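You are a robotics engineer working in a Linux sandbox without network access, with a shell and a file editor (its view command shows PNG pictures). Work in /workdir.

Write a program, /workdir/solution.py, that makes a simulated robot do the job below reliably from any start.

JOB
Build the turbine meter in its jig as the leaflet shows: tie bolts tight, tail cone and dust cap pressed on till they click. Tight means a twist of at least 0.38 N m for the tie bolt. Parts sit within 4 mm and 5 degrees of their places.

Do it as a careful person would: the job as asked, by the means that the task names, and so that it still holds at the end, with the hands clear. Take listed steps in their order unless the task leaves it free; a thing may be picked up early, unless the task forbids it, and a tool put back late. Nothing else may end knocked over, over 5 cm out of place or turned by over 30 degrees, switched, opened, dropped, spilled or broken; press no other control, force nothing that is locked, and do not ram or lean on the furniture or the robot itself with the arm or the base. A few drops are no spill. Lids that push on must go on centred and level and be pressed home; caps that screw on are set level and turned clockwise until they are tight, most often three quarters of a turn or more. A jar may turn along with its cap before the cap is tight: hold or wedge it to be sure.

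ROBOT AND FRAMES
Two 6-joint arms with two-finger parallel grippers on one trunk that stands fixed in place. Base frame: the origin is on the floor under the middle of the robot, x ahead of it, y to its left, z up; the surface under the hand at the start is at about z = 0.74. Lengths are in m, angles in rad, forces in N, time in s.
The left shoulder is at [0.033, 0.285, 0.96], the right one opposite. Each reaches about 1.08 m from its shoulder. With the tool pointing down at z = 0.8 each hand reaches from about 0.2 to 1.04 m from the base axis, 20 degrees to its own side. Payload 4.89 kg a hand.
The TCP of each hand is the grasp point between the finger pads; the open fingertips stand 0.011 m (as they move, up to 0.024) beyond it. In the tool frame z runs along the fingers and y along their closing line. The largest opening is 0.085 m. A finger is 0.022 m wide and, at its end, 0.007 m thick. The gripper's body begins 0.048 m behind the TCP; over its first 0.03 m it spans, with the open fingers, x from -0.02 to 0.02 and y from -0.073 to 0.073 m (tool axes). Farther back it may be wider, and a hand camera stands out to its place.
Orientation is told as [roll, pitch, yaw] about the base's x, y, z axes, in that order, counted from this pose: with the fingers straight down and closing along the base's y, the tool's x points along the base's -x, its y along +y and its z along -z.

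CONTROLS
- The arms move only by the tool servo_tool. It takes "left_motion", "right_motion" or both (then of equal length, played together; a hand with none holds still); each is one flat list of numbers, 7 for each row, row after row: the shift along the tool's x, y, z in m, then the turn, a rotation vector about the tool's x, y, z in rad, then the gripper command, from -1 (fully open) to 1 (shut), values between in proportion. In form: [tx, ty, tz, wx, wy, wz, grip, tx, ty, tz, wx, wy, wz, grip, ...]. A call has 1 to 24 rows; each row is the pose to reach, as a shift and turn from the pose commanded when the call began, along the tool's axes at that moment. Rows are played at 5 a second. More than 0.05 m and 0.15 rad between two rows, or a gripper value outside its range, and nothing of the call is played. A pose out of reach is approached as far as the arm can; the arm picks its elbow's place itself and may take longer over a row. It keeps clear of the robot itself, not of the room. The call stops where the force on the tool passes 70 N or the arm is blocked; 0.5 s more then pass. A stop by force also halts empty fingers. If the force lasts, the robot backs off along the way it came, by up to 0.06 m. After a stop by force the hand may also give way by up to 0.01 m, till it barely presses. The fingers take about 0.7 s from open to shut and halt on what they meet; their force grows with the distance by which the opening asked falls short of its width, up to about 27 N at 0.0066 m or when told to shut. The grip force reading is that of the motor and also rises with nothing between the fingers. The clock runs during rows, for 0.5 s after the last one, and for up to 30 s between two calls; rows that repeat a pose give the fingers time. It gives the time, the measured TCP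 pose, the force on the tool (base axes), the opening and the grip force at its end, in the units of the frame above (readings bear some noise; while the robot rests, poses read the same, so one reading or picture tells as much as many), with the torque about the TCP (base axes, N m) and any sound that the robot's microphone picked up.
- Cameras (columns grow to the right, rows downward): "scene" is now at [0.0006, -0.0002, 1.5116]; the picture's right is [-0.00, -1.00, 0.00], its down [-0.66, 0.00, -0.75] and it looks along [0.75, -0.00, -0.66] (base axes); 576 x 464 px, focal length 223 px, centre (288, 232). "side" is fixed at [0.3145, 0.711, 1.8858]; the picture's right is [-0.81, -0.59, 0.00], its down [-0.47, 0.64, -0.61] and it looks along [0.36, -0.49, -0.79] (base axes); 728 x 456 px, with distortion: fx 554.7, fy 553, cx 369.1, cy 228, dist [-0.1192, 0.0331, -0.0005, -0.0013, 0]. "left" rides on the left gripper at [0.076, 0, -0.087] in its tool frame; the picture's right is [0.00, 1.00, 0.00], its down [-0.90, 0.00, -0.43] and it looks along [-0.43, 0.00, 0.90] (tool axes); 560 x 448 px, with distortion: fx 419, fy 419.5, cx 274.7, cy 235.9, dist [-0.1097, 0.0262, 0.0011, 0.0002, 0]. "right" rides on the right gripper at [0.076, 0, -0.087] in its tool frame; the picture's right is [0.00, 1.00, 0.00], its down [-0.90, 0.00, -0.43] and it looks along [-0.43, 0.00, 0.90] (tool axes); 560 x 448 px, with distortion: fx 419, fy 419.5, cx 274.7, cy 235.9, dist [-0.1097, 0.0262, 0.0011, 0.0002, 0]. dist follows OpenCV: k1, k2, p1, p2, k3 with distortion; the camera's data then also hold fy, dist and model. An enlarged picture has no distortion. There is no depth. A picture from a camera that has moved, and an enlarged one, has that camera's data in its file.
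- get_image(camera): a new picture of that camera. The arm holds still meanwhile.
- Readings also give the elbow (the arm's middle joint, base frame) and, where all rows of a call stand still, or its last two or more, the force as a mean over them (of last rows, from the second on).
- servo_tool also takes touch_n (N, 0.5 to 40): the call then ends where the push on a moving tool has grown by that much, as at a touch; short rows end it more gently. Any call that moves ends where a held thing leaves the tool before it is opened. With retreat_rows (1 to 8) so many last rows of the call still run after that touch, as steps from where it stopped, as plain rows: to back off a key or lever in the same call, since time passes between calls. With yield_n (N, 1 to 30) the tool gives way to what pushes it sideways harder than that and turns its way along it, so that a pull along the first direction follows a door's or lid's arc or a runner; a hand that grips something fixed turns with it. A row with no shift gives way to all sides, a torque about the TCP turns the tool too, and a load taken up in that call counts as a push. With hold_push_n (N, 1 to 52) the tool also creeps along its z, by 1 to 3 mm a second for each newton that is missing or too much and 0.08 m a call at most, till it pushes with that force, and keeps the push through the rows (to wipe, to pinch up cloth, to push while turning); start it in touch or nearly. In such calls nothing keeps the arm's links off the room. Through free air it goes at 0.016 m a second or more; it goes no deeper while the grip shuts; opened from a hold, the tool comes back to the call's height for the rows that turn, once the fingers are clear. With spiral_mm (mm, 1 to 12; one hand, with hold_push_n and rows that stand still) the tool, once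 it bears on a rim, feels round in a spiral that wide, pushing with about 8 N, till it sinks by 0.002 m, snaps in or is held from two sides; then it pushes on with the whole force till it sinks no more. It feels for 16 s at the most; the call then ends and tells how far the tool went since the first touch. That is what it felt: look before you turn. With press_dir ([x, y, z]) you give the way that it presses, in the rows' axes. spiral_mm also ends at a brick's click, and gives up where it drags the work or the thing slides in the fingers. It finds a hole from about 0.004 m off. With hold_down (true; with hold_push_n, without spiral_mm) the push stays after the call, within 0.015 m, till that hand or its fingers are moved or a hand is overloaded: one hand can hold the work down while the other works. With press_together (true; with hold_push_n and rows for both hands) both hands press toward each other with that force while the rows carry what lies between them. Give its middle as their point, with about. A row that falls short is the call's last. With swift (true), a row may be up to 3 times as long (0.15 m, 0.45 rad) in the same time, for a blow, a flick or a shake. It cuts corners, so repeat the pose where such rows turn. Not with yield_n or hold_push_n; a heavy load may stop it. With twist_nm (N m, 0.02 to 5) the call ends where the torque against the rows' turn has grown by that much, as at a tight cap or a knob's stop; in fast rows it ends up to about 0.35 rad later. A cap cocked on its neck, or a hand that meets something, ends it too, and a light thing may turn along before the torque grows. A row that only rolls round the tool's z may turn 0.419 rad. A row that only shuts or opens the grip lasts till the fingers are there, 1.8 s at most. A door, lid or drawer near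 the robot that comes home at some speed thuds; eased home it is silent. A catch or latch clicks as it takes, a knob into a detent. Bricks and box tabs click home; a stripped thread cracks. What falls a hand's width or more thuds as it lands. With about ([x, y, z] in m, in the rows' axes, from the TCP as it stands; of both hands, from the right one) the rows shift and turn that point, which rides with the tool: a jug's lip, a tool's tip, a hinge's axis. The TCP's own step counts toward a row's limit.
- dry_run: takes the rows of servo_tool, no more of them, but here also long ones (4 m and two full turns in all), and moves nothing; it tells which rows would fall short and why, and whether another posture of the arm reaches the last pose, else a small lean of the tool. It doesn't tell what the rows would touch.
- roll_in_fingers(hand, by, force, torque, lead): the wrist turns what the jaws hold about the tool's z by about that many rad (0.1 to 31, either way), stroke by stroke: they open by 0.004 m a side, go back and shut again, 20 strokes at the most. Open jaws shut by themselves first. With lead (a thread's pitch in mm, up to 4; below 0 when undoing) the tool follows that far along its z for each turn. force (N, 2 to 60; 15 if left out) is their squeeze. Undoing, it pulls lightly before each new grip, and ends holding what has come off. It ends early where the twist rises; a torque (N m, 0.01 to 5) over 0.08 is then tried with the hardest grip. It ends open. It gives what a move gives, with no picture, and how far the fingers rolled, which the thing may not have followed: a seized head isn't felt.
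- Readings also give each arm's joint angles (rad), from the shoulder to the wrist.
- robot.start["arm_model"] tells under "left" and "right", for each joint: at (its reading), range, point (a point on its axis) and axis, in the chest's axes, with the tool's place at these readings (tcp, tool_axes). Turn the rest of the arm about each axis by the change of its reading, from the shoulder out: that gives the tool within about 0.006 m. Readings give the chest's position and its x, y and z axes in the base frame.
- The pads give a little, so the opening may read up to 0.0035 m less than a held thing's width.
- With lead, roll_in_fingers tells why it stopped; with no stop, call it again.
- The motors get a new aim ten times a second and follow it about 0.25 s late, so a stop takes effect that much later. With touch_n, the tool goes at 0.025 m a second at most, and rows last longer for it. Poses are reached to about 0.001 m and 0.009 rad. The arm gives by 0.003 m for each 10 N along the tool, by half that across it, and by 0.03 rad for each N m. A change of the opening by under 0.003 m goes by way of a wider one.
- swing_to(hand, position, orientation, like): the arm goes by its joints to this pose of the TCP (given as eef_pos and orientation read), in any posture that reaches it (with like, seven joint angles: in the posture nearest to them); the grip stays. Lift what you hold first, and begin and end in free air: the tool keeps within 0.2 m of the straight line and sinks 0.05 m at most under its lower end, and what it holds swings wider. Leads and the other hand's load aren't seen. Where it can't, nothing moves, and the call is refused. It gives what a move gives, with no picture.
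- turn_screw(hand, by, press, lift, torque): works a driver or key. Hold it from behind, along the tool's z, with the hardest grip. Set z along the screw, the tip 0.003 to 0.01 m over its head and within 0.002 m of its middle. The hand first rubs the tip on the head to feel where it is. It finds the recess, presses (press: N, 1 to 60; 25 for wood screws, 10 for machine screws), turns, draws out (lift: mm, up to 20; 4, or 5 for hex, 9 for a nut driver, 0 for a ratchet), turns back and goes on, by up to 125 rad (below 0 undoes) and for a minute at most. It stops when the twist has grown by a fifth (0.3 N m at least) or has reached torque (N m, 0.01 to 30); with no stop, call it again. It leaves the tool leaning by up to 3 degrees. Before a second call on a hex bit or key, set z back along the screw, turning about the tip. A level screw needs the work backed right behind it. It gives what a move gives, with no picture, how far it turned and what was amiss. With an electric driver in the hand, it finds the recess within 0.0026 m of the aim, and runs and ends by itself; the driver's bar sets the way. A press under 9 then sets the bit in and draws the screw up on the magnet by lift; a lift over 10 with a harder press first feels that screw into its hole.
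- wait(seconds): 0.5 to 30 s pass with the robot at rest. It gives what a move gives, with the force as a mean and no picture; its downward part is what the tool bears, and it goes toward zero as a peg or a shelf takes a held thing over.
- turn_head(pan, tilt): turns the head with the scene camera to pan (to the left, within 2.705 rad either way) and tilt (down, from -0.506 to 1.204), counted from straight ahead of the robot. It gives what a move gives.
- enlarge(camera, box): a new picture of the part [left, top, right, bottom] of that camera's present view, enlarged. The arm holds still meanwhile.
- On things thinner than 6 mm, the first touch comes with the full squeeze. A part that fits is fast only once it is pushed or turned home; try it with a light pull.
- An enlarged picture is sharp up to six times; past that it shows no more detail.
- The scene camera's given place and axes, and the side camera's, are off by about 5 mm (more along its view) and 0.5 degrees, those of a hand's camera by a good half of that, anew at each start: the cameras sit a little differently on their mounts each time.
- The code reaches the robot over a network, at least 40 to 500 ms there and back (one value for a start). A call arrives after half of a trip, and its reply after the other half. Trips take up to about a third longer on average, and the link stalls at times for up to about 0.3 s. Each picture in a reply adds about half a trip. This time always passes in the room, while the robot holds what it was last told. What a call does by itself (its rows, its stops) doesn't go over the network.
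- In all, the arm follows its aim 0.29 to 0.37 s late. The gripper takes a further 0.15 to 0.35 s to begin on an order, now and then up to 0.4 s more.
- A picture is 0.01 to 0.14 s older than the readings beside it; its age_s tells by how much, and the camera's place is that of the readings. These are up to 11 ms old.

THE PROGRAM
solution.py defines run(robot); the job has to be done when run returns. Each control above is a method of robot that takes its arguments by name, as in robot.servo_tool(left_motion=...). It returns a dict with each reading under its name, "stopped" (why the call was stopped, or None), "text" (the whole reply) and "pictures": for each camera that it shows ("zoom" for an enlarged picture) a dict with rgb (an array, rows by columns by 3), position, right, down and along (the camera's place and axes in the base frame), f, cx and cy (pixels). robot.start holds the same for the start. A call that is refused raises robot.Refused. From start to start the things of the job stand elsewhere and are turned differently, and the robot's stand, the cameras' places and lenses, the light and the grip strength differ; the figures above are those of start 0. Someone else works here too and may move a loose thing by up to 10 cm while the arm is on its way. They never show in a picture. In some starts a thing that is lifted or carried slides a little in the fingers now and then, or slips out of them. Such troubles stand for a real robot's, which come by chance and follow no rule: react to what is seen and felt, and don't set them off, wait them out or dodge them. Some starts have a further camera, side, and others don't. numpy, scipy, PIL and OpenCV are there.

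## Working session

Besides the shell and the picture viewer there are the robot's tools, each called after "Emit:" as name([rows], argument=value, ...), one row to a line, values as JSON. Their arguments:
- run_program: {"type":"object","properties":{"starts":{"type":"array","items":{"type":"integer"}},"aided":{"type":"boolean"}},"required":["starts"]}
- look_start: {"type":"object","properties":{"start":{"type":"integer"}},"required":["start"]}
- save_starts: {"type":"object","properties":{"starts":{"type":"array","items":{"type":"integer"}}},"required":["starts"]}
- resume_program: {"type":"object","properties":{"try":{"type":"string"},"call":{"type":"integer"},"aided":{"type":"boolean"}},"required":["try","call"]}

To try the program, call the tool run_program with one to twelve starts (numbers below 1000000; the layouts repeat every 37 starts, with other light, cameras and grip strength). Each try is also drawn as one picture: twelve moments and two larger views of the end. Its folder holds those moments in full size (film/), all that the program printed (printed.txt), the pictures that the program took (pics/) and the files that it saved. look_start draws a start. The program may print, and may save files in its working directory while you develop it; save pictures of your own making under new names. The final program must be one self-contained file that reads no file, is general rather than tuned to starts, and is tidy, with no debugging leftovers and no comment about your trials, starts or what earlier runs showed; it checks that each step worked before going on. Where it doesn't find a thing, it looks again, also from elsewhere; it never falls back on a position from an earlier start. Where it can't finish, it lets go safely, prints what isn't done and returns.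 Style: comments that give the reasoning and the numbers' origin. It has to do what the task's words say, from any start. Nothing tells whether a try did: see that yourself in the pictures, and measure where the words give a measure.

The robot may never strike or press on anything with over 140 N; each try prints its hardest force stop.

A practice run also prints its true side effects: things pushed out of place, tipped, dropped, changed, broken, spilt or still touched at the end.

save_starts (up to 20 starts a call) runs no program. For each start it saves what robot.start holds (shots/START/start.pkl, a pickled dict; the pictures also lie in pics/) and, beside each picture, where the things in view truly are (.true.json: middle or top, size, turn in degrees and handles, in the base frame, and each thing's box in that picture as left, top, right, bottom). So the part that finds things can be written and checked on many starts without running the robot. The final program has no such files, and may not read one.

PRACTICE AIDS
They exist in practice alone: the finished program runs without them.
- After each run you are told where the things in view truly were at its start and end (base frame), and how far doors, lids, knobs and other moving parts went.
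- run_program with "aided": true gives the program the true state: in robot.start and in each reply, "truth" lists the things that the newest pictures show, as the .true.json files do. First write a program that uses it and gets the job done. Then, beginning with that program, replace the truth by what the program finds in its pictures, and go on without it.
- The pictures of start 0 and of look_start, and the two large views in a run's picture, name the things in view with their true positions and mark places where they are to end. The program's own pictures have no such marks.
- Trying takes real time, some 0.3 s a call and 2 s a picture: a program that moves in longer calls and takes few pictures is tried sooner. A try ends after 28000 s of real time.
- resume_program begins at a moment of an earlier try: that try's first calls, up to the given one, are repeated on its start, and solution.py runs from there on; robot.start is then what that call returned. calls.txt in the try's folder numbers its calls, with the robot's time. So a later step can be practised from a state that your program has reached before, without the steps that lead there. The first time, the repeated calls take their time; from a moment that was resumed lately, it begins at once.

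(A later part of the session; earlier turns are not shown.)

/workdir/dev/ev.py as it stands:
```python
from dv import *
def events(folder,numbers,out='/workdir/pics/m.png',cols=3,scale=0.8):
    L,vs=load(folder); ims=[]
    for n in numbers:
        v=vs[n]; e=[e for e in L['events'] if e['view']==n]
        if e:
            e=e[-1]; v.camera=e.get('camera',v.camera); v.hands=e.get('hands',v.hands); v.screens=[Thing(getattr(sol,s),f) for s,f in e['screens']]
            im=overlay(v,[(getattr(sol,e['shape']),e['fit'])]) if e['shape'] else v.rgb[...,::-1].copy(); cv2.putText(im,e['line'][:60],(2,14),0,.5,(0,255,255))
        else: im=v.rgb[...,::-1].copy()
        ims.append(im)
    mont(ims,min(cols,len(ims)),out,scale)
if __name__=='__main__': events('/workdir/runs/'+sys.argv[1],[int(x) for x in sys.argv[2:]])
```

Emit:
run_program(starts=[0,1,3,10,2,4,5,7,9,11])

```text
start 0: the program ran to its end; ended at 1077 s after 387 calls; force stops 0; side effects: none; picture: runs/015_start0/film.png
truly, at the start (base frame, m): green gasket middle [0.705, 0.155, 0.759], turned -90.0 degrees; green gasket middle [0.705, 0.073, 0.759], turned -90.0 degrees; green gasket middle [0.787, 0.155, 0.759], turned -90.0 degrees; green gasket middle [0.787, 0.073, 0.759], turned -90.0 degrees; inlet spool middle [0.7, 0.297, 0.768], turned 18.0 degrees; flow straightener middle [0.909, 0.137, 0.763], turned 146.0 degrees; shaft carrier middle [0.743, 0.388, 0.772], turned -89.0 degrees; ball bearing middle [0.649, 0.23, 0.748], turned -86.0 degrees; ball bearing middle [0.798, -0.136, 0.752], turned 86.0 degrees; rotor middle [0.946, -0.182, 0.755], turned -176.0 degrees; clear housing middle [0.725, -0.229, 0.778], turned -117.0 degrees; pick-up collar middle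 [0.687, -0.4, 0.755], turned -162.0 degrees; outlet flange middle [0.947, 0.293, 0.766], turned 29.0 degrees; tail cone middle [0.753, -0.45, 0.749], turned -80.0 degrees; tie bolt middle [0.835, -0.28, 0.817], turned -90.0 degrees; tie bolt middle [0.835, -0.325, 0.817], turned -90.0 degrees
truly, at the end (base frame, m): green gasket middle [0.705, 0.155, 0.759], turned -90.0 degrees; green gasket middle [0.705, 0.073, 0.759], turned -90.0 degrees; green gasket middle [0.787, 0.155, 0.759], turned -90.0 degrees; green gasket middle [0.787, 0.073, 0.759], turned -90.0 degrees; inlet spool middle [0.7, 0.297, 0.768], turned 18.0 degrees; flow straightener middle [0.909, 0.137, 0.763], turned 146.0 degrees; shaft carrier middle [0.743, 0.388, 0.772], turned -89.0 degrees; ball bearing middle [0.647, 0.23, 0.748], turned -85.0 degrees; ball bearing middle [0.798, -0.136, 0.752], turned 86.0 degrees; rotor middle [0.946, -0.182, 0.755], turned -176.0 degrees; clear housing middle [0.725, -0.229, 0.778], turned -117.0 degrees; pick-up collar middle [0.687, -0.4, 0.755], turned -162.0 degrees; outlet flange middle [0.947, 0.293, 0.766], turned 29.0 degrees; tail cone middle [0.753, -0.45, 0.749], turned -80.0 degrees; tie bolt middle [0.829, -0.046, 0.823], turned -47.0 degrees; tie bolt middle [0.764, -0.008, 0.83], turned 174.0 degrees
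not seated: hex key
      ~~~~~~~~~^^^^^^^^^^^^^^^^^^^^^^^^^^^^^^^
  File "solution.py", line 1300, in pick
    grasp = self.approach(part, goal, stances)
  File "solution.py", line 1292, in approach
    raise Trouble(f"the {part.name} is not where it was seen")
<run_path>.Trouble: the hex key is not where it was seen

start 1: the program ran to its end; ended at 281 s after 104 calls; force stops 0; side effects: tm key is still touched; picture: runs/015_start1/film.png
truly, at the start (base frame, m): green gasket middle [0.755, 0.205, 0.759], turned -90.0 degrees; green gasket middle [0.755, 0.123, 0.759], turned -90.0 degrees; green gasket middle [0.837, 0.205, 0.759], turned -90.0 degrees; green gasket middle [0.837, 0.123, 0.759], turned -90.0 degrees; inlet spool middle [0.759, 0.338, 0.768], turned -109.0 degrees; flow straightener middle [0.903, -0.178, 0.763], turned -177.0 degrees; shaft carrier middle [0.846, 0.409, 0.772], turned 84.0 degrees; ball bearing middle [0.767, -0.047, 0.752], turned 65.0 degrees; ball bearing middle [0.966, -0.029, 0.752], turned -56.0 degrees; rotor middle [0.763, 0.026, 0.755], turned 3.0 degrees; clear housing middle [0.752, -0.171, 0.778], turned -102.0 degrees; pick-up collar middle [0.821, -0.303, 0.755], turned 152.0 degrees; outlet flange middle [0.956, 0.152, 0.766], turned -111.0 degrees; tail cone middle [0.812, -0.214, 0.757], turned 135.0 degrees; tie bolt middle [0.885, -0.23, 0.817], turned -90.0 degrees; tie bolt middle [0.885, -0.275, 0.817], turned -90.0 degrees
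truly, at the end (base frame, m): green gasket middle [0.755, 0.205, 0.759], turned -90.0 degrees; green gasket middle [0.755, 0.123, 0.759], turned -90.0 degrees; green gasket middle [0.837, 0.205, 0.759], turned -90.0 degrees; green gasket middle [0.837, 0.123, 0.759], turned -90.0 degrees; inlet spool middle [0.759, 0.338, 0.768], turned -109.0 degrees; flow straightener middle [0.903, -0.178, 0.763], turned -177.0 degrees; shaft carrier middle [0.846, 0.409, 0.772], turned 84.0 degrees; ball bearing middle [0.767, -0.047, 0.752], turned 65.0 degrees; ball bearing middle [0.966, -0.029, 0.752], turned -56.0 degrees; rotor middle [0.763, 0.026, 0.755], turned 3.0 degrees; clear housing middle [0.752, -0.171, 0.778], turned -102.0 degrees; pick-up collar middle [0.821, -0.303, 0.755], turned 152.0 degrees; outlet flange middle [0.956, 0.152, 0.766], turned -111.0 degrees; tail cone middle [0.812, -0.214, 0.757], turned 135.0 degrees; tie bolt middle [0.878, 0.005, 0.83], turned 90.0 degrees; tie bolt middle [0.813, 0.042, 0.83], turned -150.0 degrees
lf.measure_hold(arm, part, hold, goal.mark)
                         ~~~~~~~~~~~~~~~~~^^^^^^^^^^^^^^^^^^^^^^^^^^^^
  File "solution.py", line 1359, in measure_hold
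    raise Awkward(f"the {part.name} can't be made out in the fingers")
<run_path>.Awkward: the hex key can't be made out in the fingers

start 3: the program ran to its end; ended at 93 s after 27 calls; force stops 0; side effects: none; picture: runs/015_start3/film.png
truly, at the start (base frame, m): green gasket middle [0.679, -0.318, 0.759], turned -135.0 degrees; green gasket middle [0.621, -0.376, 0.759], turned -135.0 degrees; green gasket middle [0.737, -0.376, 0.759], turned -135.0 degrees; green gasket middle [0.679, -0.434, 0.759], turned -135.0 degrees; inlet spool middle [0.726, -0.221, 0.768], turned 46.0 degrees; flow straightener middle [0.782, -0.479, 0.763], turned 136.0 degrees; shaft carrier middle [0.818, -0.275, 0.78], turned -19.0 degrees; ball bearing middle [0.424, -0.511, 0.752], turned 68.0 degrees; ball bearing middle [0.362, -0.545, 0.744], turned -64.0 degrees; rotor middle [0.548, -0.457, 0.755], turned 81.0 degrees; clear housing middle [0.285, -0.83, 0.77], turned 70.0 degrees; pick-up collar middle [0.274, -0.667, 0.755], turned 118.0 degrees; outlet flange middle [0.881, -0.353, 0.766], turned 130.0 degrees; tail cone middle [0.578, -0.693, 0.757], turned 1.0 degrees; tie bolt middle [0.463, -0.718, 0.817], turned -135.0 degrees; tie bolt middle [0.432, -0.749, 0.817], turned -135.0 degrees
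truly, at the end (base frame, m): green gasket middle [0.679, -0.318, 0.759], turned -135.0 degrees; green gasket middle [0.621, -0.376, 0.759], turned -135.0 degrees; green gasket middle [0.737, -0.376, 0.759], turned -135.0 degrees; green gasket middle [0.679, -0.434, 0.759], turned -135.0 degrees; inlet spool middle [0.726, -0.221, 0.768], turned 46.0 degrees; flow straightener middle [0.782, -0.479, 0.763], turned 136.0 degrees; shaft carrier middle [0.818, -0.275, 0.78], turned -19.0 degrees; ball bearing middle [0.424, -0.511, 0.752], turned 68.0 degrees; ball bearing middle [0.362, -0.545, 0.744], turned -64.0 degrees; rotor middle [0.548, -0.457, 0.755], turned 81.0 degrees; clear housing middle [0.285, -0.83, 0.77], turned 70.0 degrees; pick-up collar middle [0.274, -0.667, 0.755], turned 118.0 degrees; outlet flange middle [0.881, -0.353, 0.766], turned 130.0 degrees; tail cone middle [0.578, -0.693, 0.757], turned 1.0 degrees; tie bolt middle [0.464, -0.717, 0.817], turned -133.0 degrees; tie bolt middle [0.432, -0.749, 0.817], turned -135.0 degrees
             ~~~~~~~~^^^^^^^^^^^^^^^^^^^^^
  File "solution.py", line 1328, in pick
    self.mind(arm, part)
    ~~~~~~~~~^^^^^^^^^^^
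  File "solution.py", line 1333, in mind
    raise Trouble(f"the {part.name} slipped out of the fingers")
<run_path>.Trouble: the tie bolt slipped out of the fingers

start 10: the program ran to its end; ended at 119 s after 43 calls; force stops 0; side effects: tm bolt0 is still touched; picture: runs/015_start10/film.png
truly, at the start (base frame, m): green gasket middle [0.705, 0.105, 0.759], turned -90.0 degrees; green gasket middle [0.705, 0.023, 0.759], turned -90.0 degrees; green gasket middle [0.787, 0.105, 0.759], turned -90.0 degrees; green gasket middle [0.787, 0.023, 0.759], turned -90.0 degrees; inlet spool middle [0.786, 0.249, 0.768], turned 111.0 degrees; flow straightener middle [0.69, 0.219, 0.763], turned 88.0 degrees; shaft carrier middle [0.901, -0.047, 0.78], turned 42.0 degrees; ball bearing middle [0.625, -0.164, 0.744], turned -160.0 degrees; ball bearing middle [0.799, -0.274, 0.752], turned -75.0 degrees; rotor middle [0.723, -0.265, 0.755], turned -101.0 degrees; clear housing middle [0.806, -0.479, 0.774], turned 2.0 degrees; pick-up collar middle [0.711, -0.43, 0.755], turned -54.0 degrees; outlet flange middle [0.963, 0.223, 0.765], turned -168.0 degrees; tail cone middle [0.841, -0.182, 0.757], turned -36.0 degrees; tie bolt middle [0.835, -0.33, 0.817], turned -90.0 degrees; tie bolt middle [0.835, -0.375, 0.817], turned -90.0 degrees
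truly, at the end (base frame, m): green gasket middle [0.705, 0.105, 0.759], turned -90.0 degrees; green gasket middle [0.705, 0.023, 0.759], turned -90.0 degrees; green gasket middle [0.787, 0.105, 0.759], turned -90.0 degrees; green gasket middle [0.787, 0.023, 0.759], turned -90.0 degrees; inlet spool middle [0.786, 0.249, 0.768], turned 111.0 degrees; flow straightener middle [0.69, 0.219, 0.763], turned 88.0 degrees; shaft carrier middle [0.901, -0.047, 0.78], turned 42.0 degrees; ball bearing middle [0.625, -0.164, 0.744], turned -160.0 degrees; ball bearing middle [0.799, -0.274, 0.752], turned -75.0 degrees; rotor middle [0.723, -0.265, 0.755], turned -101.0 degrees; clear housing middle [0.806, -0.479, 0.774], turned 2.0 degrees; pick-up collar middle [0.711, -0.43, 0.755], turned -54.0 degrees; outlet flange middle [0.963, 0.223, 0.765], turned -168.0 degrees; tail cone middle [0.841, -0.182, 0.757], turned -36.0 degrees; tie bolt middle [0.827, -0.095, 0.851], turned -75.0 degrees; tie bolt middle [0.835, -0.375, 0.817], turned -90.0 degrees
f.measure_hold(arm, part, hold, goal.mark)
                         ~~~~~~~~~~~~~~~~~^^^^^^^^^^^^^^^^^^^^^^^^^^^^
  File "solution.py", line 1359, in measure_hold
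    raise Awkward(f"the {part.name} can't be made out in the fingers")
<run_path>.Awkward: the tie bolt can't be made out in the fingers

start 2: the program ran to its end; ended at 822 s after 335 calls; force stops 0; side effects: tm bolt2 is still touched; picture: runs/015_start2/film.png
truly, at the start (base frame, m): green gasket middle [0.755, 0.105, 0.759], turned -90.0 degrees; green gasket middle [0.755, 0.023, 0.759], turned -90.0 degrees; green gasket middle [0.837, 0.105, 0.759], turned -90.0 degrees; green gasket middle [0.837, 0.023, 0.759], turned -90.0 degrees; inlet spool middle [0.922, 0.043, 0.768], turned 69.0 degrees; flow straightener middle [0.745, -0.111, 0.763], turned -39.0 degrees; shaft carrier middle [0.783, 0.291, 0.776], turned -45.0 degrees; ball bearing middle [0.961, -0.24, 0.752], turned 40.0 degrees; ball bearing middle [0.814, -0.234, 0.752], turned 122.0 degrees; rotor middle [0.88, -0.279, 0.755], turned -85.0 degrees; clear housing middle [0.725, -0.297, 0.778], turned -168.0 degrees; pick-up collar middle [0.774, -0.503, 0.747], turned -157.0 degrees; outlet flange middle [0.939, 0.29, 0.763], turned -87.0 degrees; tail cone middle [0.912, 0.102, 0.757], turned -114.0 degrees; tie bolt middle [0.885, -0.33, 0.817], turned -90.0 degrees; tie bolt middle [0.885, -0.375, 0.817], turned -90.0 degrees
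truly, at the end (base frame, m): green gasket middle [0.833, -0.094, 0.816], turned -105.0 degrees; green gasket middle [0.834, -0.094, 0.764], turned -105.0 degrees; green gasket middle [0.834, -0.095, 0.87], turned -105.0 degrees; green gasket middle [0.834, -0.095, 0.798], turned -91.0 degrees; inlet spool middle [0.834, -0.095, 0.786], turned 54.0 degrees; flow straightener middle [0.834, -0.095, 0.791], turned -40.0 degrees; shaft carrier middle [0.834, -0.095, 0.832], turned -90.0 degrees; ball bearing middle [0.834, -0.095, 0.852], turned 97.0 degrees; ball bearing middle [0.834, -0.095, 0.83], turned 131.0 degrees; rotor middle [0.834, -0.095, 0.841], turned -40.0 degrees; clear housing middle [0.834, -0.095, 0.848], turned -152.0 degrees; pick-up collar middle [0.823, -0.094, 0.835], turned -90.0 degrees; outlet flange middle [0.845, -0.094, 0.89], turned -90.0 degrees; tail cone middle [0.834, -0.095, 0.865], turned -129.0 degrees; tie bolt middle [0.878, -0.094, 0.83], turned -105.0 degrees; tie bolt middle [0.813, -0.057, 0.83], turned -75.0 degrees
f.measure_hold(arm, part, hold, goal.mark)
                         ~~~~~~~~~~~~~~~~~^^^^^^^^^^^^^^^^^^^^^^^^^^^^
  File "solution.py", line 1359, in measure_hold
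    raise Awkward(f"the {part.name} can't be made out in the fingers")
<run_path>.Awkward: the tie bolt can't be made out in the fingers

start 4: the program ran to its end; ended at 818 s after 325 calls; force stops 0; side effects: none; picture: runs/015_start4/film.png
truly, at the start (base frame, m): green gasket middle [0.755, 0.205, 0.759], turned -90.0 degrees; green gasket middle [0.755, 0.123, 0.759], turned -90.0 degrees; green gasket middle [0.837, 0.205, 0.759], turned -90.0 degrees; green gasket middle [0.837, 0.123, 0.759], turned -90.0 degrees; inlet spool middle [0.689, 0.288, 0.765], turned 33.0 degrees; flow straightener middle [0.99, -0.037, 0.763], turned 4.0 degrees; shaft carrier middle [0.913, 0.125, 0.78], turned 49.0 degrees; ball bearing middle [0.99, 0.216, 0.752], turned -142.0 degrees; ball bearing middle [0.822, -0.138, 0.752], turned -167.0 degrees; rotor middle [0.834, -0.227, 0.755], turned 26.0 degrees; clear housing middle [0.909, -0.421, 0.77], turned 18.0 degrees; pick-up collar middle [0.735, -0.021, 0.755], turned 60.0 degrees; outlet flange middle [0.842, 0.449, 0.758], turned -22.0 degrees; tail cone middle [0.738, -0.113, 0.757], turned 30.0 degrees; tie bolt middle [0.885, -0.23, 0.817], turned -90.0 degrees; tie bolt middle [0.885, -0.275, 0.817], turned -90.0 degrees
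truly, at the end (base frame, m): green gasket middle [0.835, 0.004, 0.816], turned -105.0 degrees; green gasket middle [0.834, 0.005, 0.764], turned -105.0 degrees; green gasket middle [0.834, 0.005, 0.87], turned -104.0 degrees; green gasket middle [0.834, 0.005, 0.798], turned -90.0 degrees; inlet spool middle [0.835, 0.005, 0.786], turned 18.0 degrees; flow straightener middle [0.835, 0.005, 0.791], turned -12.0 degrees; shaft carrier middle [0.834, 0.004, 0.832], turned 47.0 degrees; ball bearing middle [0.835, 0.004, 0.852], turned -155.0 degrees; ball bearing middle [0.835, 0.004, 0.83], turned -168.0 degrees; rotor middle [0.835, 0.004, 0.841], turned 38.0 degrees; clear housing middle [0.835, 0.005, 0.848], turned 48.0 degrees; pick-up collar middle [0.824, 0.004, 0.835], turned -90.0 degrees; outlet flange middle [0.845, 0.004, 0.89], turned -90.0 degrees; tail cone middle [0.834, 0.004, 0.865], turned 29.0 degrees; tie bolt middle [0.878, 0.005, 0.83], turned -90.0 degrees; tie bolt middle [0.813, 0.042, 0.83], turned -105.0 degrees

start 5: the program ran to its end; ended at 740 s after 301 calls; force stops 0; side effects: tm bolt1 is still touched; picture: runs/015_start5/film.png
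truly, at the start (base frame, m): green gasket middle [0.755, 0.205, 0.759], turned -90.0 degrees; green gasket middle [0.755, 0.123, 0.759], turned -90.0 degrees; green gasket middle [0.837, 0.205, 0.759], turned -90.0 degrees; green gasket middle [0.837, 0.123, 0.759], turned -90.0 degrees; inlet spool middle [0.709, 0.308, 0.768], turned 98.0 degrees; flow straightener middle [0.993, 0.131, 0.763], turned -165.0 degrees; shaft carrier middle [0.924, 0.387, 0.776], turned 50.0 degrees; ball bearing middle [0.735, -0.127, 0.752], turned -44.0 degrees; ball bearing middle [0.675, -0.086, 0.744], turned -12.0 degrees; rotor middle [0.723, 0.006, 0.755], turned -66.0 degrees; clear housing middle [0.824, -0.161, 0.778], turned 142.0 degrees; pick-up collar middle [0.767, -0.291, 0.755], turned 165.0 degrees; outlet flange middle [0.94, 0.225, 0.766], turned -70.0 degrees; tail cone middle [0.983, 0.061, 0.757], turned -145.0 degrees; tie bolt middle [0.885, -0.23, 0.817], turned -90.0 degrees; tie bolt middle [0.885, -0.275, 0.817], turned -90.0 degrees
truly, at the end (base frame, m): green gasket middle [0.836, 0.005, 0.816], turned -105.0 degrees; green gasket middle [0.835, 0.005, 0.764], turned -105.0 degrees; green gasket middle [0.836, 0.006, 0.87], turned -106.0 degrees; green gasket middle [0.836, 0.006, 0.798], turned -90.0 degrees; inlet spool middle [0.836, 0.005, 0.786], turned 83.0 degrees; flow straightener middle [0.836, 0.005, 0.791], turned -162.0 degrees; shaft carrier middle [0.835, 0.005, 0.832], turned 35.0 degrees; ball bearing middle [0.835, 0.005, 0.83], turned -30.0 degrees; ball bearing middle [0.835, 0.005, 0.852], turned 2.0 degrees; rotor middle [0.835, 0.005, 0.841], turned -81.0 degrees; clear housing middle [0.836, 0.005, 0.848], turned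 142.0 degrees; pick-up collar middle [0.825, 0.005, 0.835], turned -89.0 degrees; outlet flange middle [0.847, 0.006, 0.89], turned -90.0 degrees; tail cone middle [0.835, 0.005, 0.865], turned -146.0 degrees; tie bolt middle [0.878, 0.005, 0.83], turned -90.0 degrees; tie bolt middle [0.816, 0.043, 0.977], turned -90.0 degrees
f.measure_hold(arm, part, hold, goal.mark)
                         ~~~~~~~~~~~~~~~~~^^^^^^^^^^^^^^^^^^^^^^^^^^^^
  File "solution.py", line 1359, in measure_hold
    raise Awkward(f"the {part.name} can't be made out in the fingers")
<run_path>.Awkward: the tie bolt can't be made out in the fingers

start 7: the program ran to its end; ended at 274 s after 95 calls; force stops 0; side effects: tm spool is still touched; picture: runs/015_start7/film.png
truly, at the start (base frame, m): green gasket middle [0.705, 0.155, 0.759], turned -90.0 degrees; green gasket middle [0.705, 0.073, 0.759], turned -90.0 degrees; green gasket middle [0.787, 0.155, 0.759], turned -90.0 degrees; green gasket middle [0.787, 0.073, 0.759], turned -90.0 degrees; inlet spool middle [0.753, 0.254, 0.768], turned 113.0 degrees; flow straightener middle [0.673, 0.019, 0.763], turned -86.0 degrees; shaft carrier middle [0.633, 0.144, 0.776], turned -7.0 degrees; ball bearing middle [0.621, 0.041, 0.744], turned -69.0 degrees; ball bearing middle [0.864, -0.388, 0.752], turned -20.0 degrees; rotor middle [0.632, -0.086, 0.747], turned -70.0 degrees; clear housing middle [0.697, -0.37, 0.778], turned -121.0 degrees; pick-up collar middle [0.895, -0.48, 0.747], turned -121.0 degrees; outlet flange middle [0.897, 0.293, 0.766], turned 15.0 degrees; tail cone middle [0.624, -0.156, 0.749], turned 63.0 degrees; tie bolt middle [0.835, -0.28, 0.817], turned -90.0 degrees; tie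 bolt middle [0.835, -0.325, 0.817], turned -90.0 degrees
truly, at the end (base frame, m): green gasket middle [0.705, 0.155, 0.759], turned -90.0 degrees; green gasket middle [0.785, -0.044, 0.764], turned -124.0 degrees; green gasket middle [0.787, 0.155, 0.759], turned -90.0 degrees; green gasket middle [0.785, -0.044, 0.768], turned -114.0 degrees; inlet spool middle [0.787, -0.041, 0.807], turned 75.0 degrees; flow straightener middle [0.673, 0.019, 0.763], turned -86.0 degrees; shaft carrier middle [0.633, 0.144, 0.776], turned -7.0 degrees; ball bearing middle [0.621, 0.041, 0.744], turned -69.0 degrees; ball bearing middle [0.864, -0.388, 0.752], turned -20.0 degrees; rotor middle [0.632, -0.086, 0.747], turned -70.0 degrees; clear housing middle [0.697, -0.37, 0.778], turned -121.0 degrees; pick-up collar middle [0.895, -0.48, 0.747], turned -121.0 degrees; outlet flange middle [0.897, 0.293, 0.766], turned 15.0 degrees; tail cone middle [0.624, -0.156, 0.749], turned 63.0 degrees; tie bolt middle [0.835, -0.28, 0.817], turned -90.0 degrees; tie bolt middle [0.835, -0.325, 0.817], turned -90.0 degrees
the right arm was stopped on its way: stopped in row 13 (right hand): the held thing left the tool; the commanded pose is now the measured one
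not seated: gasket
t, goal), part, goal)
    ~~~~~~~~^^^^^^^^^^^^^^^^^^^^^^^^^^^^^^^^^^^
  File "solution.py", line 1450, in put
    grasp = self.lower(grasp, part, goal)
  File "solution.py", line 1428, in lower
    raise Awkward(f"the {part.name} doesn't go home")
<run_path>.Awkward: the inlet spool doesn't go home

start 9: the program ran to its end; ended at 918 s after 344 calls; force stops 0; side effects: none; picture: runs/015_start9/film.png
truly, at the start (base frame, m): green gasket middle [0.755, 0.205, 0.759], turned -90.0 degrees; green gasket middle [0.755, 0.123, 0.759], turned -90.0 degrees; green gasket middle [0.837, 0.205, 0.759], turned -90.0 degrees; green gasket middle [0.837, 0.123, 0.759], turned -90.0 degrees; inlet spool middle [0.825, 0.388, 0.764], turned -26.0 degrees; flow straightener middle [0.747, -0.099, 0.763], turned -138.0 degrees; shaft carrier middle [0.848, 0.29, 0.78], turned 77.0 degrees; ball bearing middle [0.844, -0.231, 0.752], turned -146.0 degrees; ball bearing middle [0.673, 0.183, 0.744], turned 158.0 degrees; rotor middle [0.978, 0.04, 0.755], turned 6.0 degrees; clear housing middle [0.916, -0.418, 0.77], turned 115.0 degrees; pick-up collar middle [0.742, -0.279, 0.755], turned 103.0 degrees; outlet flange middle [0.982, 0.315, 0.766], turned -31.0 degrees; tail cone middle [1.0, 0.167, 0.757], turned 138.0 degrees; tie bolt middle [0.885, -0.23, 0.817], turned -90.0 degrees; tie bolt middle [0.885, -0.275, 0.817], turned -90.0 degrees
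truly, at the end (base frame, m): green gasket middle [0.835, 0.005, 0.816], turned -106.0 degrees; green gasket middle [0.835, 0.005, 0.764], turned -105.0 degrees; green gasket middle [0.836, 0.005, 0.87], turned -106.0 degrees; green gasket middle [0.836, 0.005, 0.798], turned -90.0 degrees; inlet spool middle [0.835, 0.005, 0.786], turned -58.0 degrees; flow straightener middle [0.835, 0.005, 0.791], turned -138.0 degrees; shaft carrier middle [0.836, 0.005, 0.832], turned 61.0 degrees; ball bearing middle [0.835, 0.005, 0.83], turned -132.0 degrees; ball bearing middle [0.835, 0.005, 0.852], turned 141.0 degrees; rotor middle [0.836, 0.005, 0.841], turned 21.0 degrees; clear housing middle [0.836, 0.005, 0.848], turned 145.0 degrees; pick-up collar middle [0.826, 0.005, 0.835], turned -91.0 degrees; outlet flange middle [0.846, 0.005, 0.89], turned -90.0 degrees; tail cone middle [0.836, 0.005, 0.865], turned 138.0 degrees; tie bolt middle [0.878, 0.004, 0.83], turned -91.0 degrees; tie bolt middle [0.814, 0.042, 0.83], turned -105.0 degrees
the inlet spool is not where it was seen

start 11: the program ran to its end; ended at 306 s after 128 calls; force stops 0; side effects: none; picture: runs/015_start11/film.png
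truly, at the start (base frame, m): green gasket middle [0.705, 0.055, 0.759], turned -90.0 degrees; green gasket middle [0.705, -0.027, 0.759], turned -90.0 degrees; green gasket middle [0.787, 0.055, 0.759], turned -90.0 degrees; green gasket middle [0.787, -0.027, 0.759], turned -90.0 degrees; inlet spool middle [0.806, 0.23, 0.765], turned 176.0 degrees; flow straightener middle [0.855, -0.236, 0.763], turned 76.0 degrees; shaft carrier middle [0.887, 0.091, 0.78], turned 133.0 degrees; ball bearing middle [0.779, -0.372, 0.752], turned 151.0 degrees; ball bearing middle [0.824, 0.107, 0.752], turned 138.0 degrees; rotor middle [0.915, -0.107, 0.755], turned 88.0 degrees; clear housing middle [0.66, -0.364, 0.778], turned -170.0 degrees; pick-up collar middle [0.686, -0.489, 0.755], turned -41.0 degrees; outlet flange middle [0.938, 0.21, 0.766], turned 60.0 degrees; tail cone middle [0.69, -0.09, 0.757], turned 68.0 degrees; tie bolt middle [0.835, -0.38, 0.817], turned -90.0 degrees; tie bolt middle [0.835, -0.425, 0.817], turned -90.0 degrees
truly, at the end (base frame, m): green gasket middle [0.705, 0.055, 0.759], turned -90.0 degrees; green gasket middle [0.785, -0.145, 0.764], turned -90.0 degrees; green gasket middle [0.787, 0.055, 0.759], turned -90.0 degrees; green gasket middle [0.787, -0.027, 0.759], turned -90.0 degrees; inlet spool middle [0.799, 0.246, 0.765], turned 163.0 degrees; flow straightener middle [0.855, -0.236, 0.763], turned 76.0 degrees; shaft carrier middle [0.887, 0.091, 0.78], turned 133.0 degrees; ball bearing middle [0.779, -0.372, 0.752], turned 151.0 degrees; ball bearing middle [0.824, 0.107, 0.752], turned 138.0 degrees; rotor middle [0.915, -0.107, 0.755], turned 88.0 degrees; clear housing middle [0.66, -0.364, 0.778], turned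 -170.0 degrees; pick-up collar middle [0.686, -0.489, 0.755], turned -41.0 degrees; outlet flange middle [0.938, 0.21, 0.766], turned 60.0 degrees; tail cone middle [0.69, -0.09, 0.757], turned 68.0 degrees; tie bolt middle [0.835, -0.38, 0.817], turned -90.0 degrees; tie bolt middle [0.835, -0.425, 0.817], turned -90.0 degrees
the left arm was stopped on its way: stopped in row 8 (left hand): the held thing left the tool; the commanded pose is now the measured one
the left arm was stopped on its way: stopped in row 10 (left hand): the held thing left the tool; the commanded pose is now the measured one
           ~~~~~~~~^^^^^^^^^^^^^^^^^^^^^^^^^^^^^^^^^^^^^^^^^^^^^^^^^^^^^^^^^^^^^^^^^^^^^^^^^
  File "solution.py", line 1539, in fit
    part = self.find(name)
  File "solution.py", line 1534, in find
    raise Trouble(f"the {name} can't be found")
<run_path>.Trouble: the inlet spool can't be found
```

```bash
cd /workdir; awk '/plan hex key/{f=1} f' runs/015_start0/notes.txt | sed 's/stopped in row \([0-9]*\) (right hand): the force on the tool changed by as much as was asked/T\1/; s/stopped in row \([0-9]*\) (right hand): /S\1 /' | grep -v -e hold2 -e ' look ' | cut -c1-135 > /tmp/n0; wc -l /tmp/n0; head -45 /tmp/n0; echo ...; tail -62 /tmp/n0
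```

```text
147 /tmp/n0
  251 plan hex key right 20.80 [0.08 -1.28] (893.8 -378.0 779.0 l30.0 y-90) (816.3 -325.1 825.0 l60.0 y-0)
  258 locate hex key 0.77 (893.1 -300.9 760.8 l89.8 y180) 0.00 90.25 0.00 #29
  264 down [0.37 0.01 0.41] None
  265 grip 7.70 [-0.40 -0.20 0.80] 26.90
  276 side mark 0.45 [0.06 0.35 -0.00] #31
  276 hold hex key 0.56 [0.61 -0.27 -0.90] [0.12 -0.31 0.21] #30
  289 aim [-0.17 0.28 0.20]
  291 lowered [-0.87 -0.22 54.10] [0.60 0.00 0.40] T6
  294 side mark 0.54 [-1.47 0.37 -0.00] #33
  294 hold hex key 0.64 [-0.39 0.16 1.84] [-0.08 0.04 0.22] #32
  308 aim [0.39 0.25 0.17]
  316 lowered [0.36 -0.39 14.18] [1.50 -1.00 -0.10] T9
  321 side mark 0.56 [-1.40 0.45 -0.00] #35
  321 hold hex key 0.70 [-0.48 -0.06 1.07] [0.07 -1.11 0.01] #34
  331 aim [0.43 0.24 -0.81]
  341 lowered [1.15 -0.63 0.16] [1.10 0.10 1.50] T18
  346 check hex key 0.85 [3.23 -0.16 0.74] 1.09 [48.56 -280.47 0.00] -1.19 #36
  346 NOT SEATED
  346 plan hex key right 20.80 [0.10 -1.77] (833.8 -317.8 836.0 l30.0 y-93) (834.8 -317.3 836.0 l30.0 y-90)
  352 locate hex key 0.60 (831.6 -325.9 747.6 l1.7 y89) 0.00 1.66 0.00 #37
  359 down [-0.72 -0.34 -0.55] None
  360 grip 6.20 [2.90 -0.90 -0.50] 26.40
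  363 arc right -454.50 185.00 126.00
  368 side mark 0.54 [-0.88 -1.59 0.00] #39
  368 hold hex key 0.69 [-2.32 0.50 0.14] [-0.41 -0.52 0.31] #38
  368 tip key 0.95 [3.23 -0.19 -1.86] #40
  383 side mark 0.52 [-0.29 -1.60 0.00] #42
  383 hold hex key 0.72 [1.82 -0.25 -2.62] [0.01 1.09 -0.58] #41
  383 tip key 0.98 [1.90 -0.05 -1.07] #43
  383 head bolt 0.69 [-0.36 0.13 -1.88] (42.6 0.1 12.3 l0.0 y0) #43
  403 set [0.07 0.07] [0.04 0.07 1.99] [0.10 0.30 0.70] T4
  408 drive 126.00 [0.12 -0.10 -2.53] [0.80 -2.30 6.00] 0.00 6.20 
  414 side mark 0.46 [-0.16 -0.10 0.00] #47
  414 hold hex key 0.72 [1.03 -0.00 1.51] [0.06 -0.03 0.40] #46
  414 tip key 1.00 [0.82 -0.05 -0.50] #48
  414 headz bolt 0.87 0.17 (42.6 0.1 12.2 l0.0 y0) #48
  429 set [0.27 -0.07] [0.43 0.32 -4.30] [-0.70 -0.10 1.40] T12
  434 drive 125.91 [0.41 -0.50 -4.69] [-0.40 0.50 4.90] 0.02 6.20 
  443 set [-0.05 -0.28] [0.30 0.10 -4.20] [0.30 1.00 1.00] T13
  448 drive 126.21 [0.80 -0.46 -4.93] [0.40 -1.40 3.90] -0.00 6.20 
  458 set [-0.75 0.04] [-0.66 0.21 0.80] [-0.60 0.90 0.60] T5
  463 drive 125.94 [0.70 -0.01 -0.03] [2.00 -1.40 3.40] 0.03 6.20 
  469 side mark 0.50 [0.08 -0.20 0.00] #52
  469 hold hex key 0.76 [0.37 -0.01 -0.19] [-0.05 -0.24 -0.18] #51
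  469 tip key 0.96 [0.71 -0.02 -0.44] #53
...
  716 headz bolt 0.29 0.94 (42.6 0.1 6.5 l0.0 y0) #65
  736 set [-0.24 -0.67] [0.28 0.41 0.90] [-0.60 0.00 0.80] T6
  740 drive 126.07 [0.22 0.53 0.65] [-0.50 -0.20 4.30] -0.01 6.20 
  750 set [0.35 0.69] [0.35 0.59 1.26] [-0.30 0.80 0.60] T5
  755 drive 125.73 [-0.50 0.43 1.16] [0.00 -0.40 4.50] 0.02 6.20 
  765 set [0.03 0.56] [-0.01 0.44 1.61] [0.70 -0.10 1.60] T4
  770 drive 126.33 [0.29 0.69 1.49] [-0.70 0.00 3.60] 0.02 6.20 
  776 side mark 0.50 [-0.00 2.37 0.00] #67
  776 hold hex key 0.73 [0.69 0.08 0.24] [-0.15 0.17 -0.11] #66
  776 tip key 0.98 [-0.38 0.02 0.22] #68
  776 headz bolt 0.26 1.31 (42.6 0.1 5.6 l0.0 y0) #68
  803 set [0.60 0.11] [0.50 0.01 1.52] [0.30 0.00 1.60] T5
  807 drive 126.27 [1.64 -0.75 -3.86] [-0.20 -2.40 4.30] 0.02 6.20 
  818 set [-0.07 -0.03] [-0.16 -0.04 1.62] [-0.10 0.50 1.30] T4
  822 drive 126.10 [-0.53 -0.23 1.56] [-0.20 0.00 3.60] 0.01 6.20 
  832 set [-0.26 -0.06] [-0.13 -0.34 1.88] [-0.30 0.10 0.70] T5
  837 drive 125.90 [0.08 0.30 1.96] [-0.20 -0.20 4.30] 0.01 6.20 
  843 side mark 0.49 [-0.07 3.00 0.00] #70
  843 hold hex key 0.69 [1.72 0.04 1.01] [0.18 0.34 0.40] #69
  843 tip key 0.86 [-0.14 0.01 0.08] #71
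  843 headz bolt 0.29 0.80 (42.6 0.1 3.8 l0.0 y0) #71
  856 set [0.10 -0.03] [0.10 -0.13 0.69] [-0.10 -0.20 0.10] T5
  861 drive 125.97 [-0.32 0.37 0.82] [-0.30 -0.30 3.40] 0.04 6.20 
  871 set [-0.49 0.65] [-0.49 0.45 1.25] [0.70 1.00 0.60] T6
  876 drive 125.82 [-0.29 0.92 1.20] [-0.60 0.10 4.60] 0.03 6.20 
  886 set [-0.17 0.60] [-0.44 -0.07 1.67] [-0.30 0.50 1.00] T5
  890 drive 126.40 [-0.49 0.22 1.99] [1.10 -0.90 4.00] 0.01 6.20 
  896 side mark 0.45 [0.42 4.17 0.00] #73
  896 hold hex key 0.66 [1.74 -0.07 0.39] [0.04 0.19 -0.08] #72
  896 tip key 0.88 [-0.76 0.09 0.46] #74
  896 headz bolt 0.25 0.74 (42.6 0.1 2.4 l0.0 y0) #74
  914 set [-0.42 0.57] [-0.62 0.67 1.17] [-0.10 -0.60 0.50] T5
  919 drive 126.10 [-0.61 0.39 1.12] [-0.80 -0.20 4.50] 0.02 6.20 
  924 offset [0.00 0.00 0.00]
  929 set [-0.18 -0.36] [-0.15 -0.09 1.54] [0.40 -0.30 0.90] T5
  934 drive 90.10 [-0.04 0.69 1.72] [-0.30 -0.50 4.50] 0.02 6.20 
  938 offset [0.60 0.00 0.00]
  944 set [0.32 0.45] [1.00 0.43 1.73] [0.80 0.00 0.80] T4
  949 drive 89.87 [0.62 1.23 1.62] [0.70 -0.30 3.80] 0.02 6.20 
  953 offset [0.00 1.00 0.00]
  957 set [0.14 -0.20] [-0.02 0.72 1.83] [-0.10 -0.10 0.80] T4
  963 drive 89.95 [0.00 1.17 1.75] [0.60 -0.20 4.20] 0.01 6.20 
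  967 offset [-1.50 0.00 0.00]
  972 set [0.06 0.13] [-1.41 -0.06 1.92] [-0.20 0.20 1.30] T5
  977 drive 90.22 [-2.10 0.14 1.63] [-0.70 -0.50 2.90] 0.05 6.20 
  992 side mark 0.48 [-0.54 -0.02 -0.00] #76
  992 hold hex key 0.81 [-2.93 0.26 -2.78] [-0.04 0.00 0.41] #75
  994 side mark 0.53 [-2.17 0.08 0.00] #78
  994 hold hex key 0.64 [2.51 0.03 -2.05] [-0.24 0.21 -0.42] #77
 1013 aim [-0.10 -0.24 -0.40]
 1015 lowered [0.10 0.68 56.51] [-0.40 -0.40 1.20] T5
 1018 side mark 0.60 [-0.75 -0.04 -0.00] #80
 1018 hold hex key 0.75 [-2.56 0.01 2.85] [0.20 -0.06 0.32] #79
 1037 aim [-1.00 0.39 -0.39]
 1039 lowered [-1.05 -0.91 55.31] [-0.20 0.30 0.90] T6
 1042 side mark 0.57 [-2.12 -0.04 0.00] #82
 1042 hold hex key 0.67 [2.11 -0.06 -2.02] [-0.12 0.15 -0.32] #81
 1056 aim [-0.26 0.15 -0.36]
 1066 lowered [0.22 0.83 1.03] [0.50 1.10 1.10] T18
 1070 check hex key 0.71 [0.38 -1.40 -0.19] 0.42 [50.18 -281.10 -0.00] -0.42 #83
 1070 plan hex key right 20.80 [0.07 0.03] (816.5 -326.1 825.0 l60.0 y-0) (893.8 -378.0 779.0 l30.0 y-90)
 1077 locate hex key 0.24 (827.0 -325.1 747.6 l0.4 y61) 0.00 0.42 0.00 #84
```

```bash
cd /workdir; sed -n 46,86p /tmp/n0 | grep -e set -e drive -e headz -e rest | cut -c1-100; cd dev; export OMP_NUM_THREADS=1; python3 - <<'E'
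from ev import *
events('/workdir/runs/015_start0',[31,33,39,40,44,45,36,37,84],'/workdir/pics/m.png')
E
```

```text
  469 headz bolt 0.49 0.53 (42.6 0.1 11.4 l0.0 y0) #53
  495 set [0.24 -0.02] [0.52 -0.13 0.41] [-0.10 0.10 0.60] T6
  500 drive 125.99 [0.43 -0.01 0.05] [0.90 0.10 3.20] -0.00 6.20 
  508 set [-0.25 0.05] [-0.42 -0.05 1.06] [-0.20 0.20 1.50] T5
  512 drive 126.10 [0.58 -0.70 -4.26] [1.00 -0.20 3.50] -0.02 6.20 
  522 set [-0.51 0.28] [-0.51 -0.22 1.24] [-0.40 -1.00 -0.30] T4
  527 drive 125.96 [0.58 -0.94 0.41] [1.50 0.40 1.90] 0.01 6.20 
  533 headz bolt 0.34 0.01 (42.6 0.1 9.5 l0.0 y0) #56
  555 set [1.00 -0.32] [0.78 -0.49 0.64] [0.20 -0.90 -0.30] T5
  560 drive 126.13 [0.81 -0.60 -3.90] [0.90 0.20 3.00] -0.00 6.20 
  569 set [0.19 0.13] [0.54 -0.28 0.29] [0.70 -1.20 -0.90] T6
  574 drive 125.73 [0.81 -0.34 -4.00] [0.50 0.40 3.40] 0.03 6.20 
  584 set [0.10 -0.33] [0.10 -0.34 1.45] [-0.50 1.20 0.40] T5
  588 drive 125.96 [0.92 -0.48 -3.63] [-0.40 0.00 4.30] 0.02 6.20 
  594 headz bolt 0.28 0.16 (42.6 0.1 8.4 l0.0 y0) #59
  619 set [0.12 -0.07] [0.02 -0.17 1.33] [-0.40 -0.30 0.70] T4
  624 drive 125.93 [0.71 -0.37 0.32] [-0.40 0.00 4.20] 0.00 6.20 
  632 set [0.09 -0.16] [0.09 -0.36 1.52] [0.10 0.30 -0.20] T4
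  636 drive 125.91 [0.00 -1.50 1.37] [-1.40 -0.70 3.70] 0.02 6.20 
  645 set [0.05 -0.16] [0.13 -0.34 1.67] [0.90 0.20 1.30] T4
  650 drive 126.05 [0.94 -0.87 -1.34] [-0.50 -0.20 1.10] 0.00 6.20 
  656 headz bolt 0.26 0.34 (42.6 0.1 7.3 l0.0 y0) #62
  678 set [-0.29 -0.29] [-0.29 0.41 1.21] [0.10 -0.30 0.40] T3
  682 drive 126.14 [-0.38 0.36 1.06] [0.30 -0.50 6.00] 0.01 6.20 
  691 set [-0.17 0.22] [-0.16 0.21 1.69] [0.10 -0.30 1.30] T5
  696 drive 126.22 [0.84 -0.89 -3.40] [1.10 0.80 3.90] 0.02 6.20 
  706 set [0.33 -0.11] [-0.61 0.40 1.89] [-0.40 -0.30 1.10] T4
  710 drive 125.82 [-1.11 1.10 1.88] [-0.10 -1.40 3.80] 0.03 6.20 
  716 headz bolt 0.29 0.94 (42.6 0.1 6.5 l0.0 y0) #65
```

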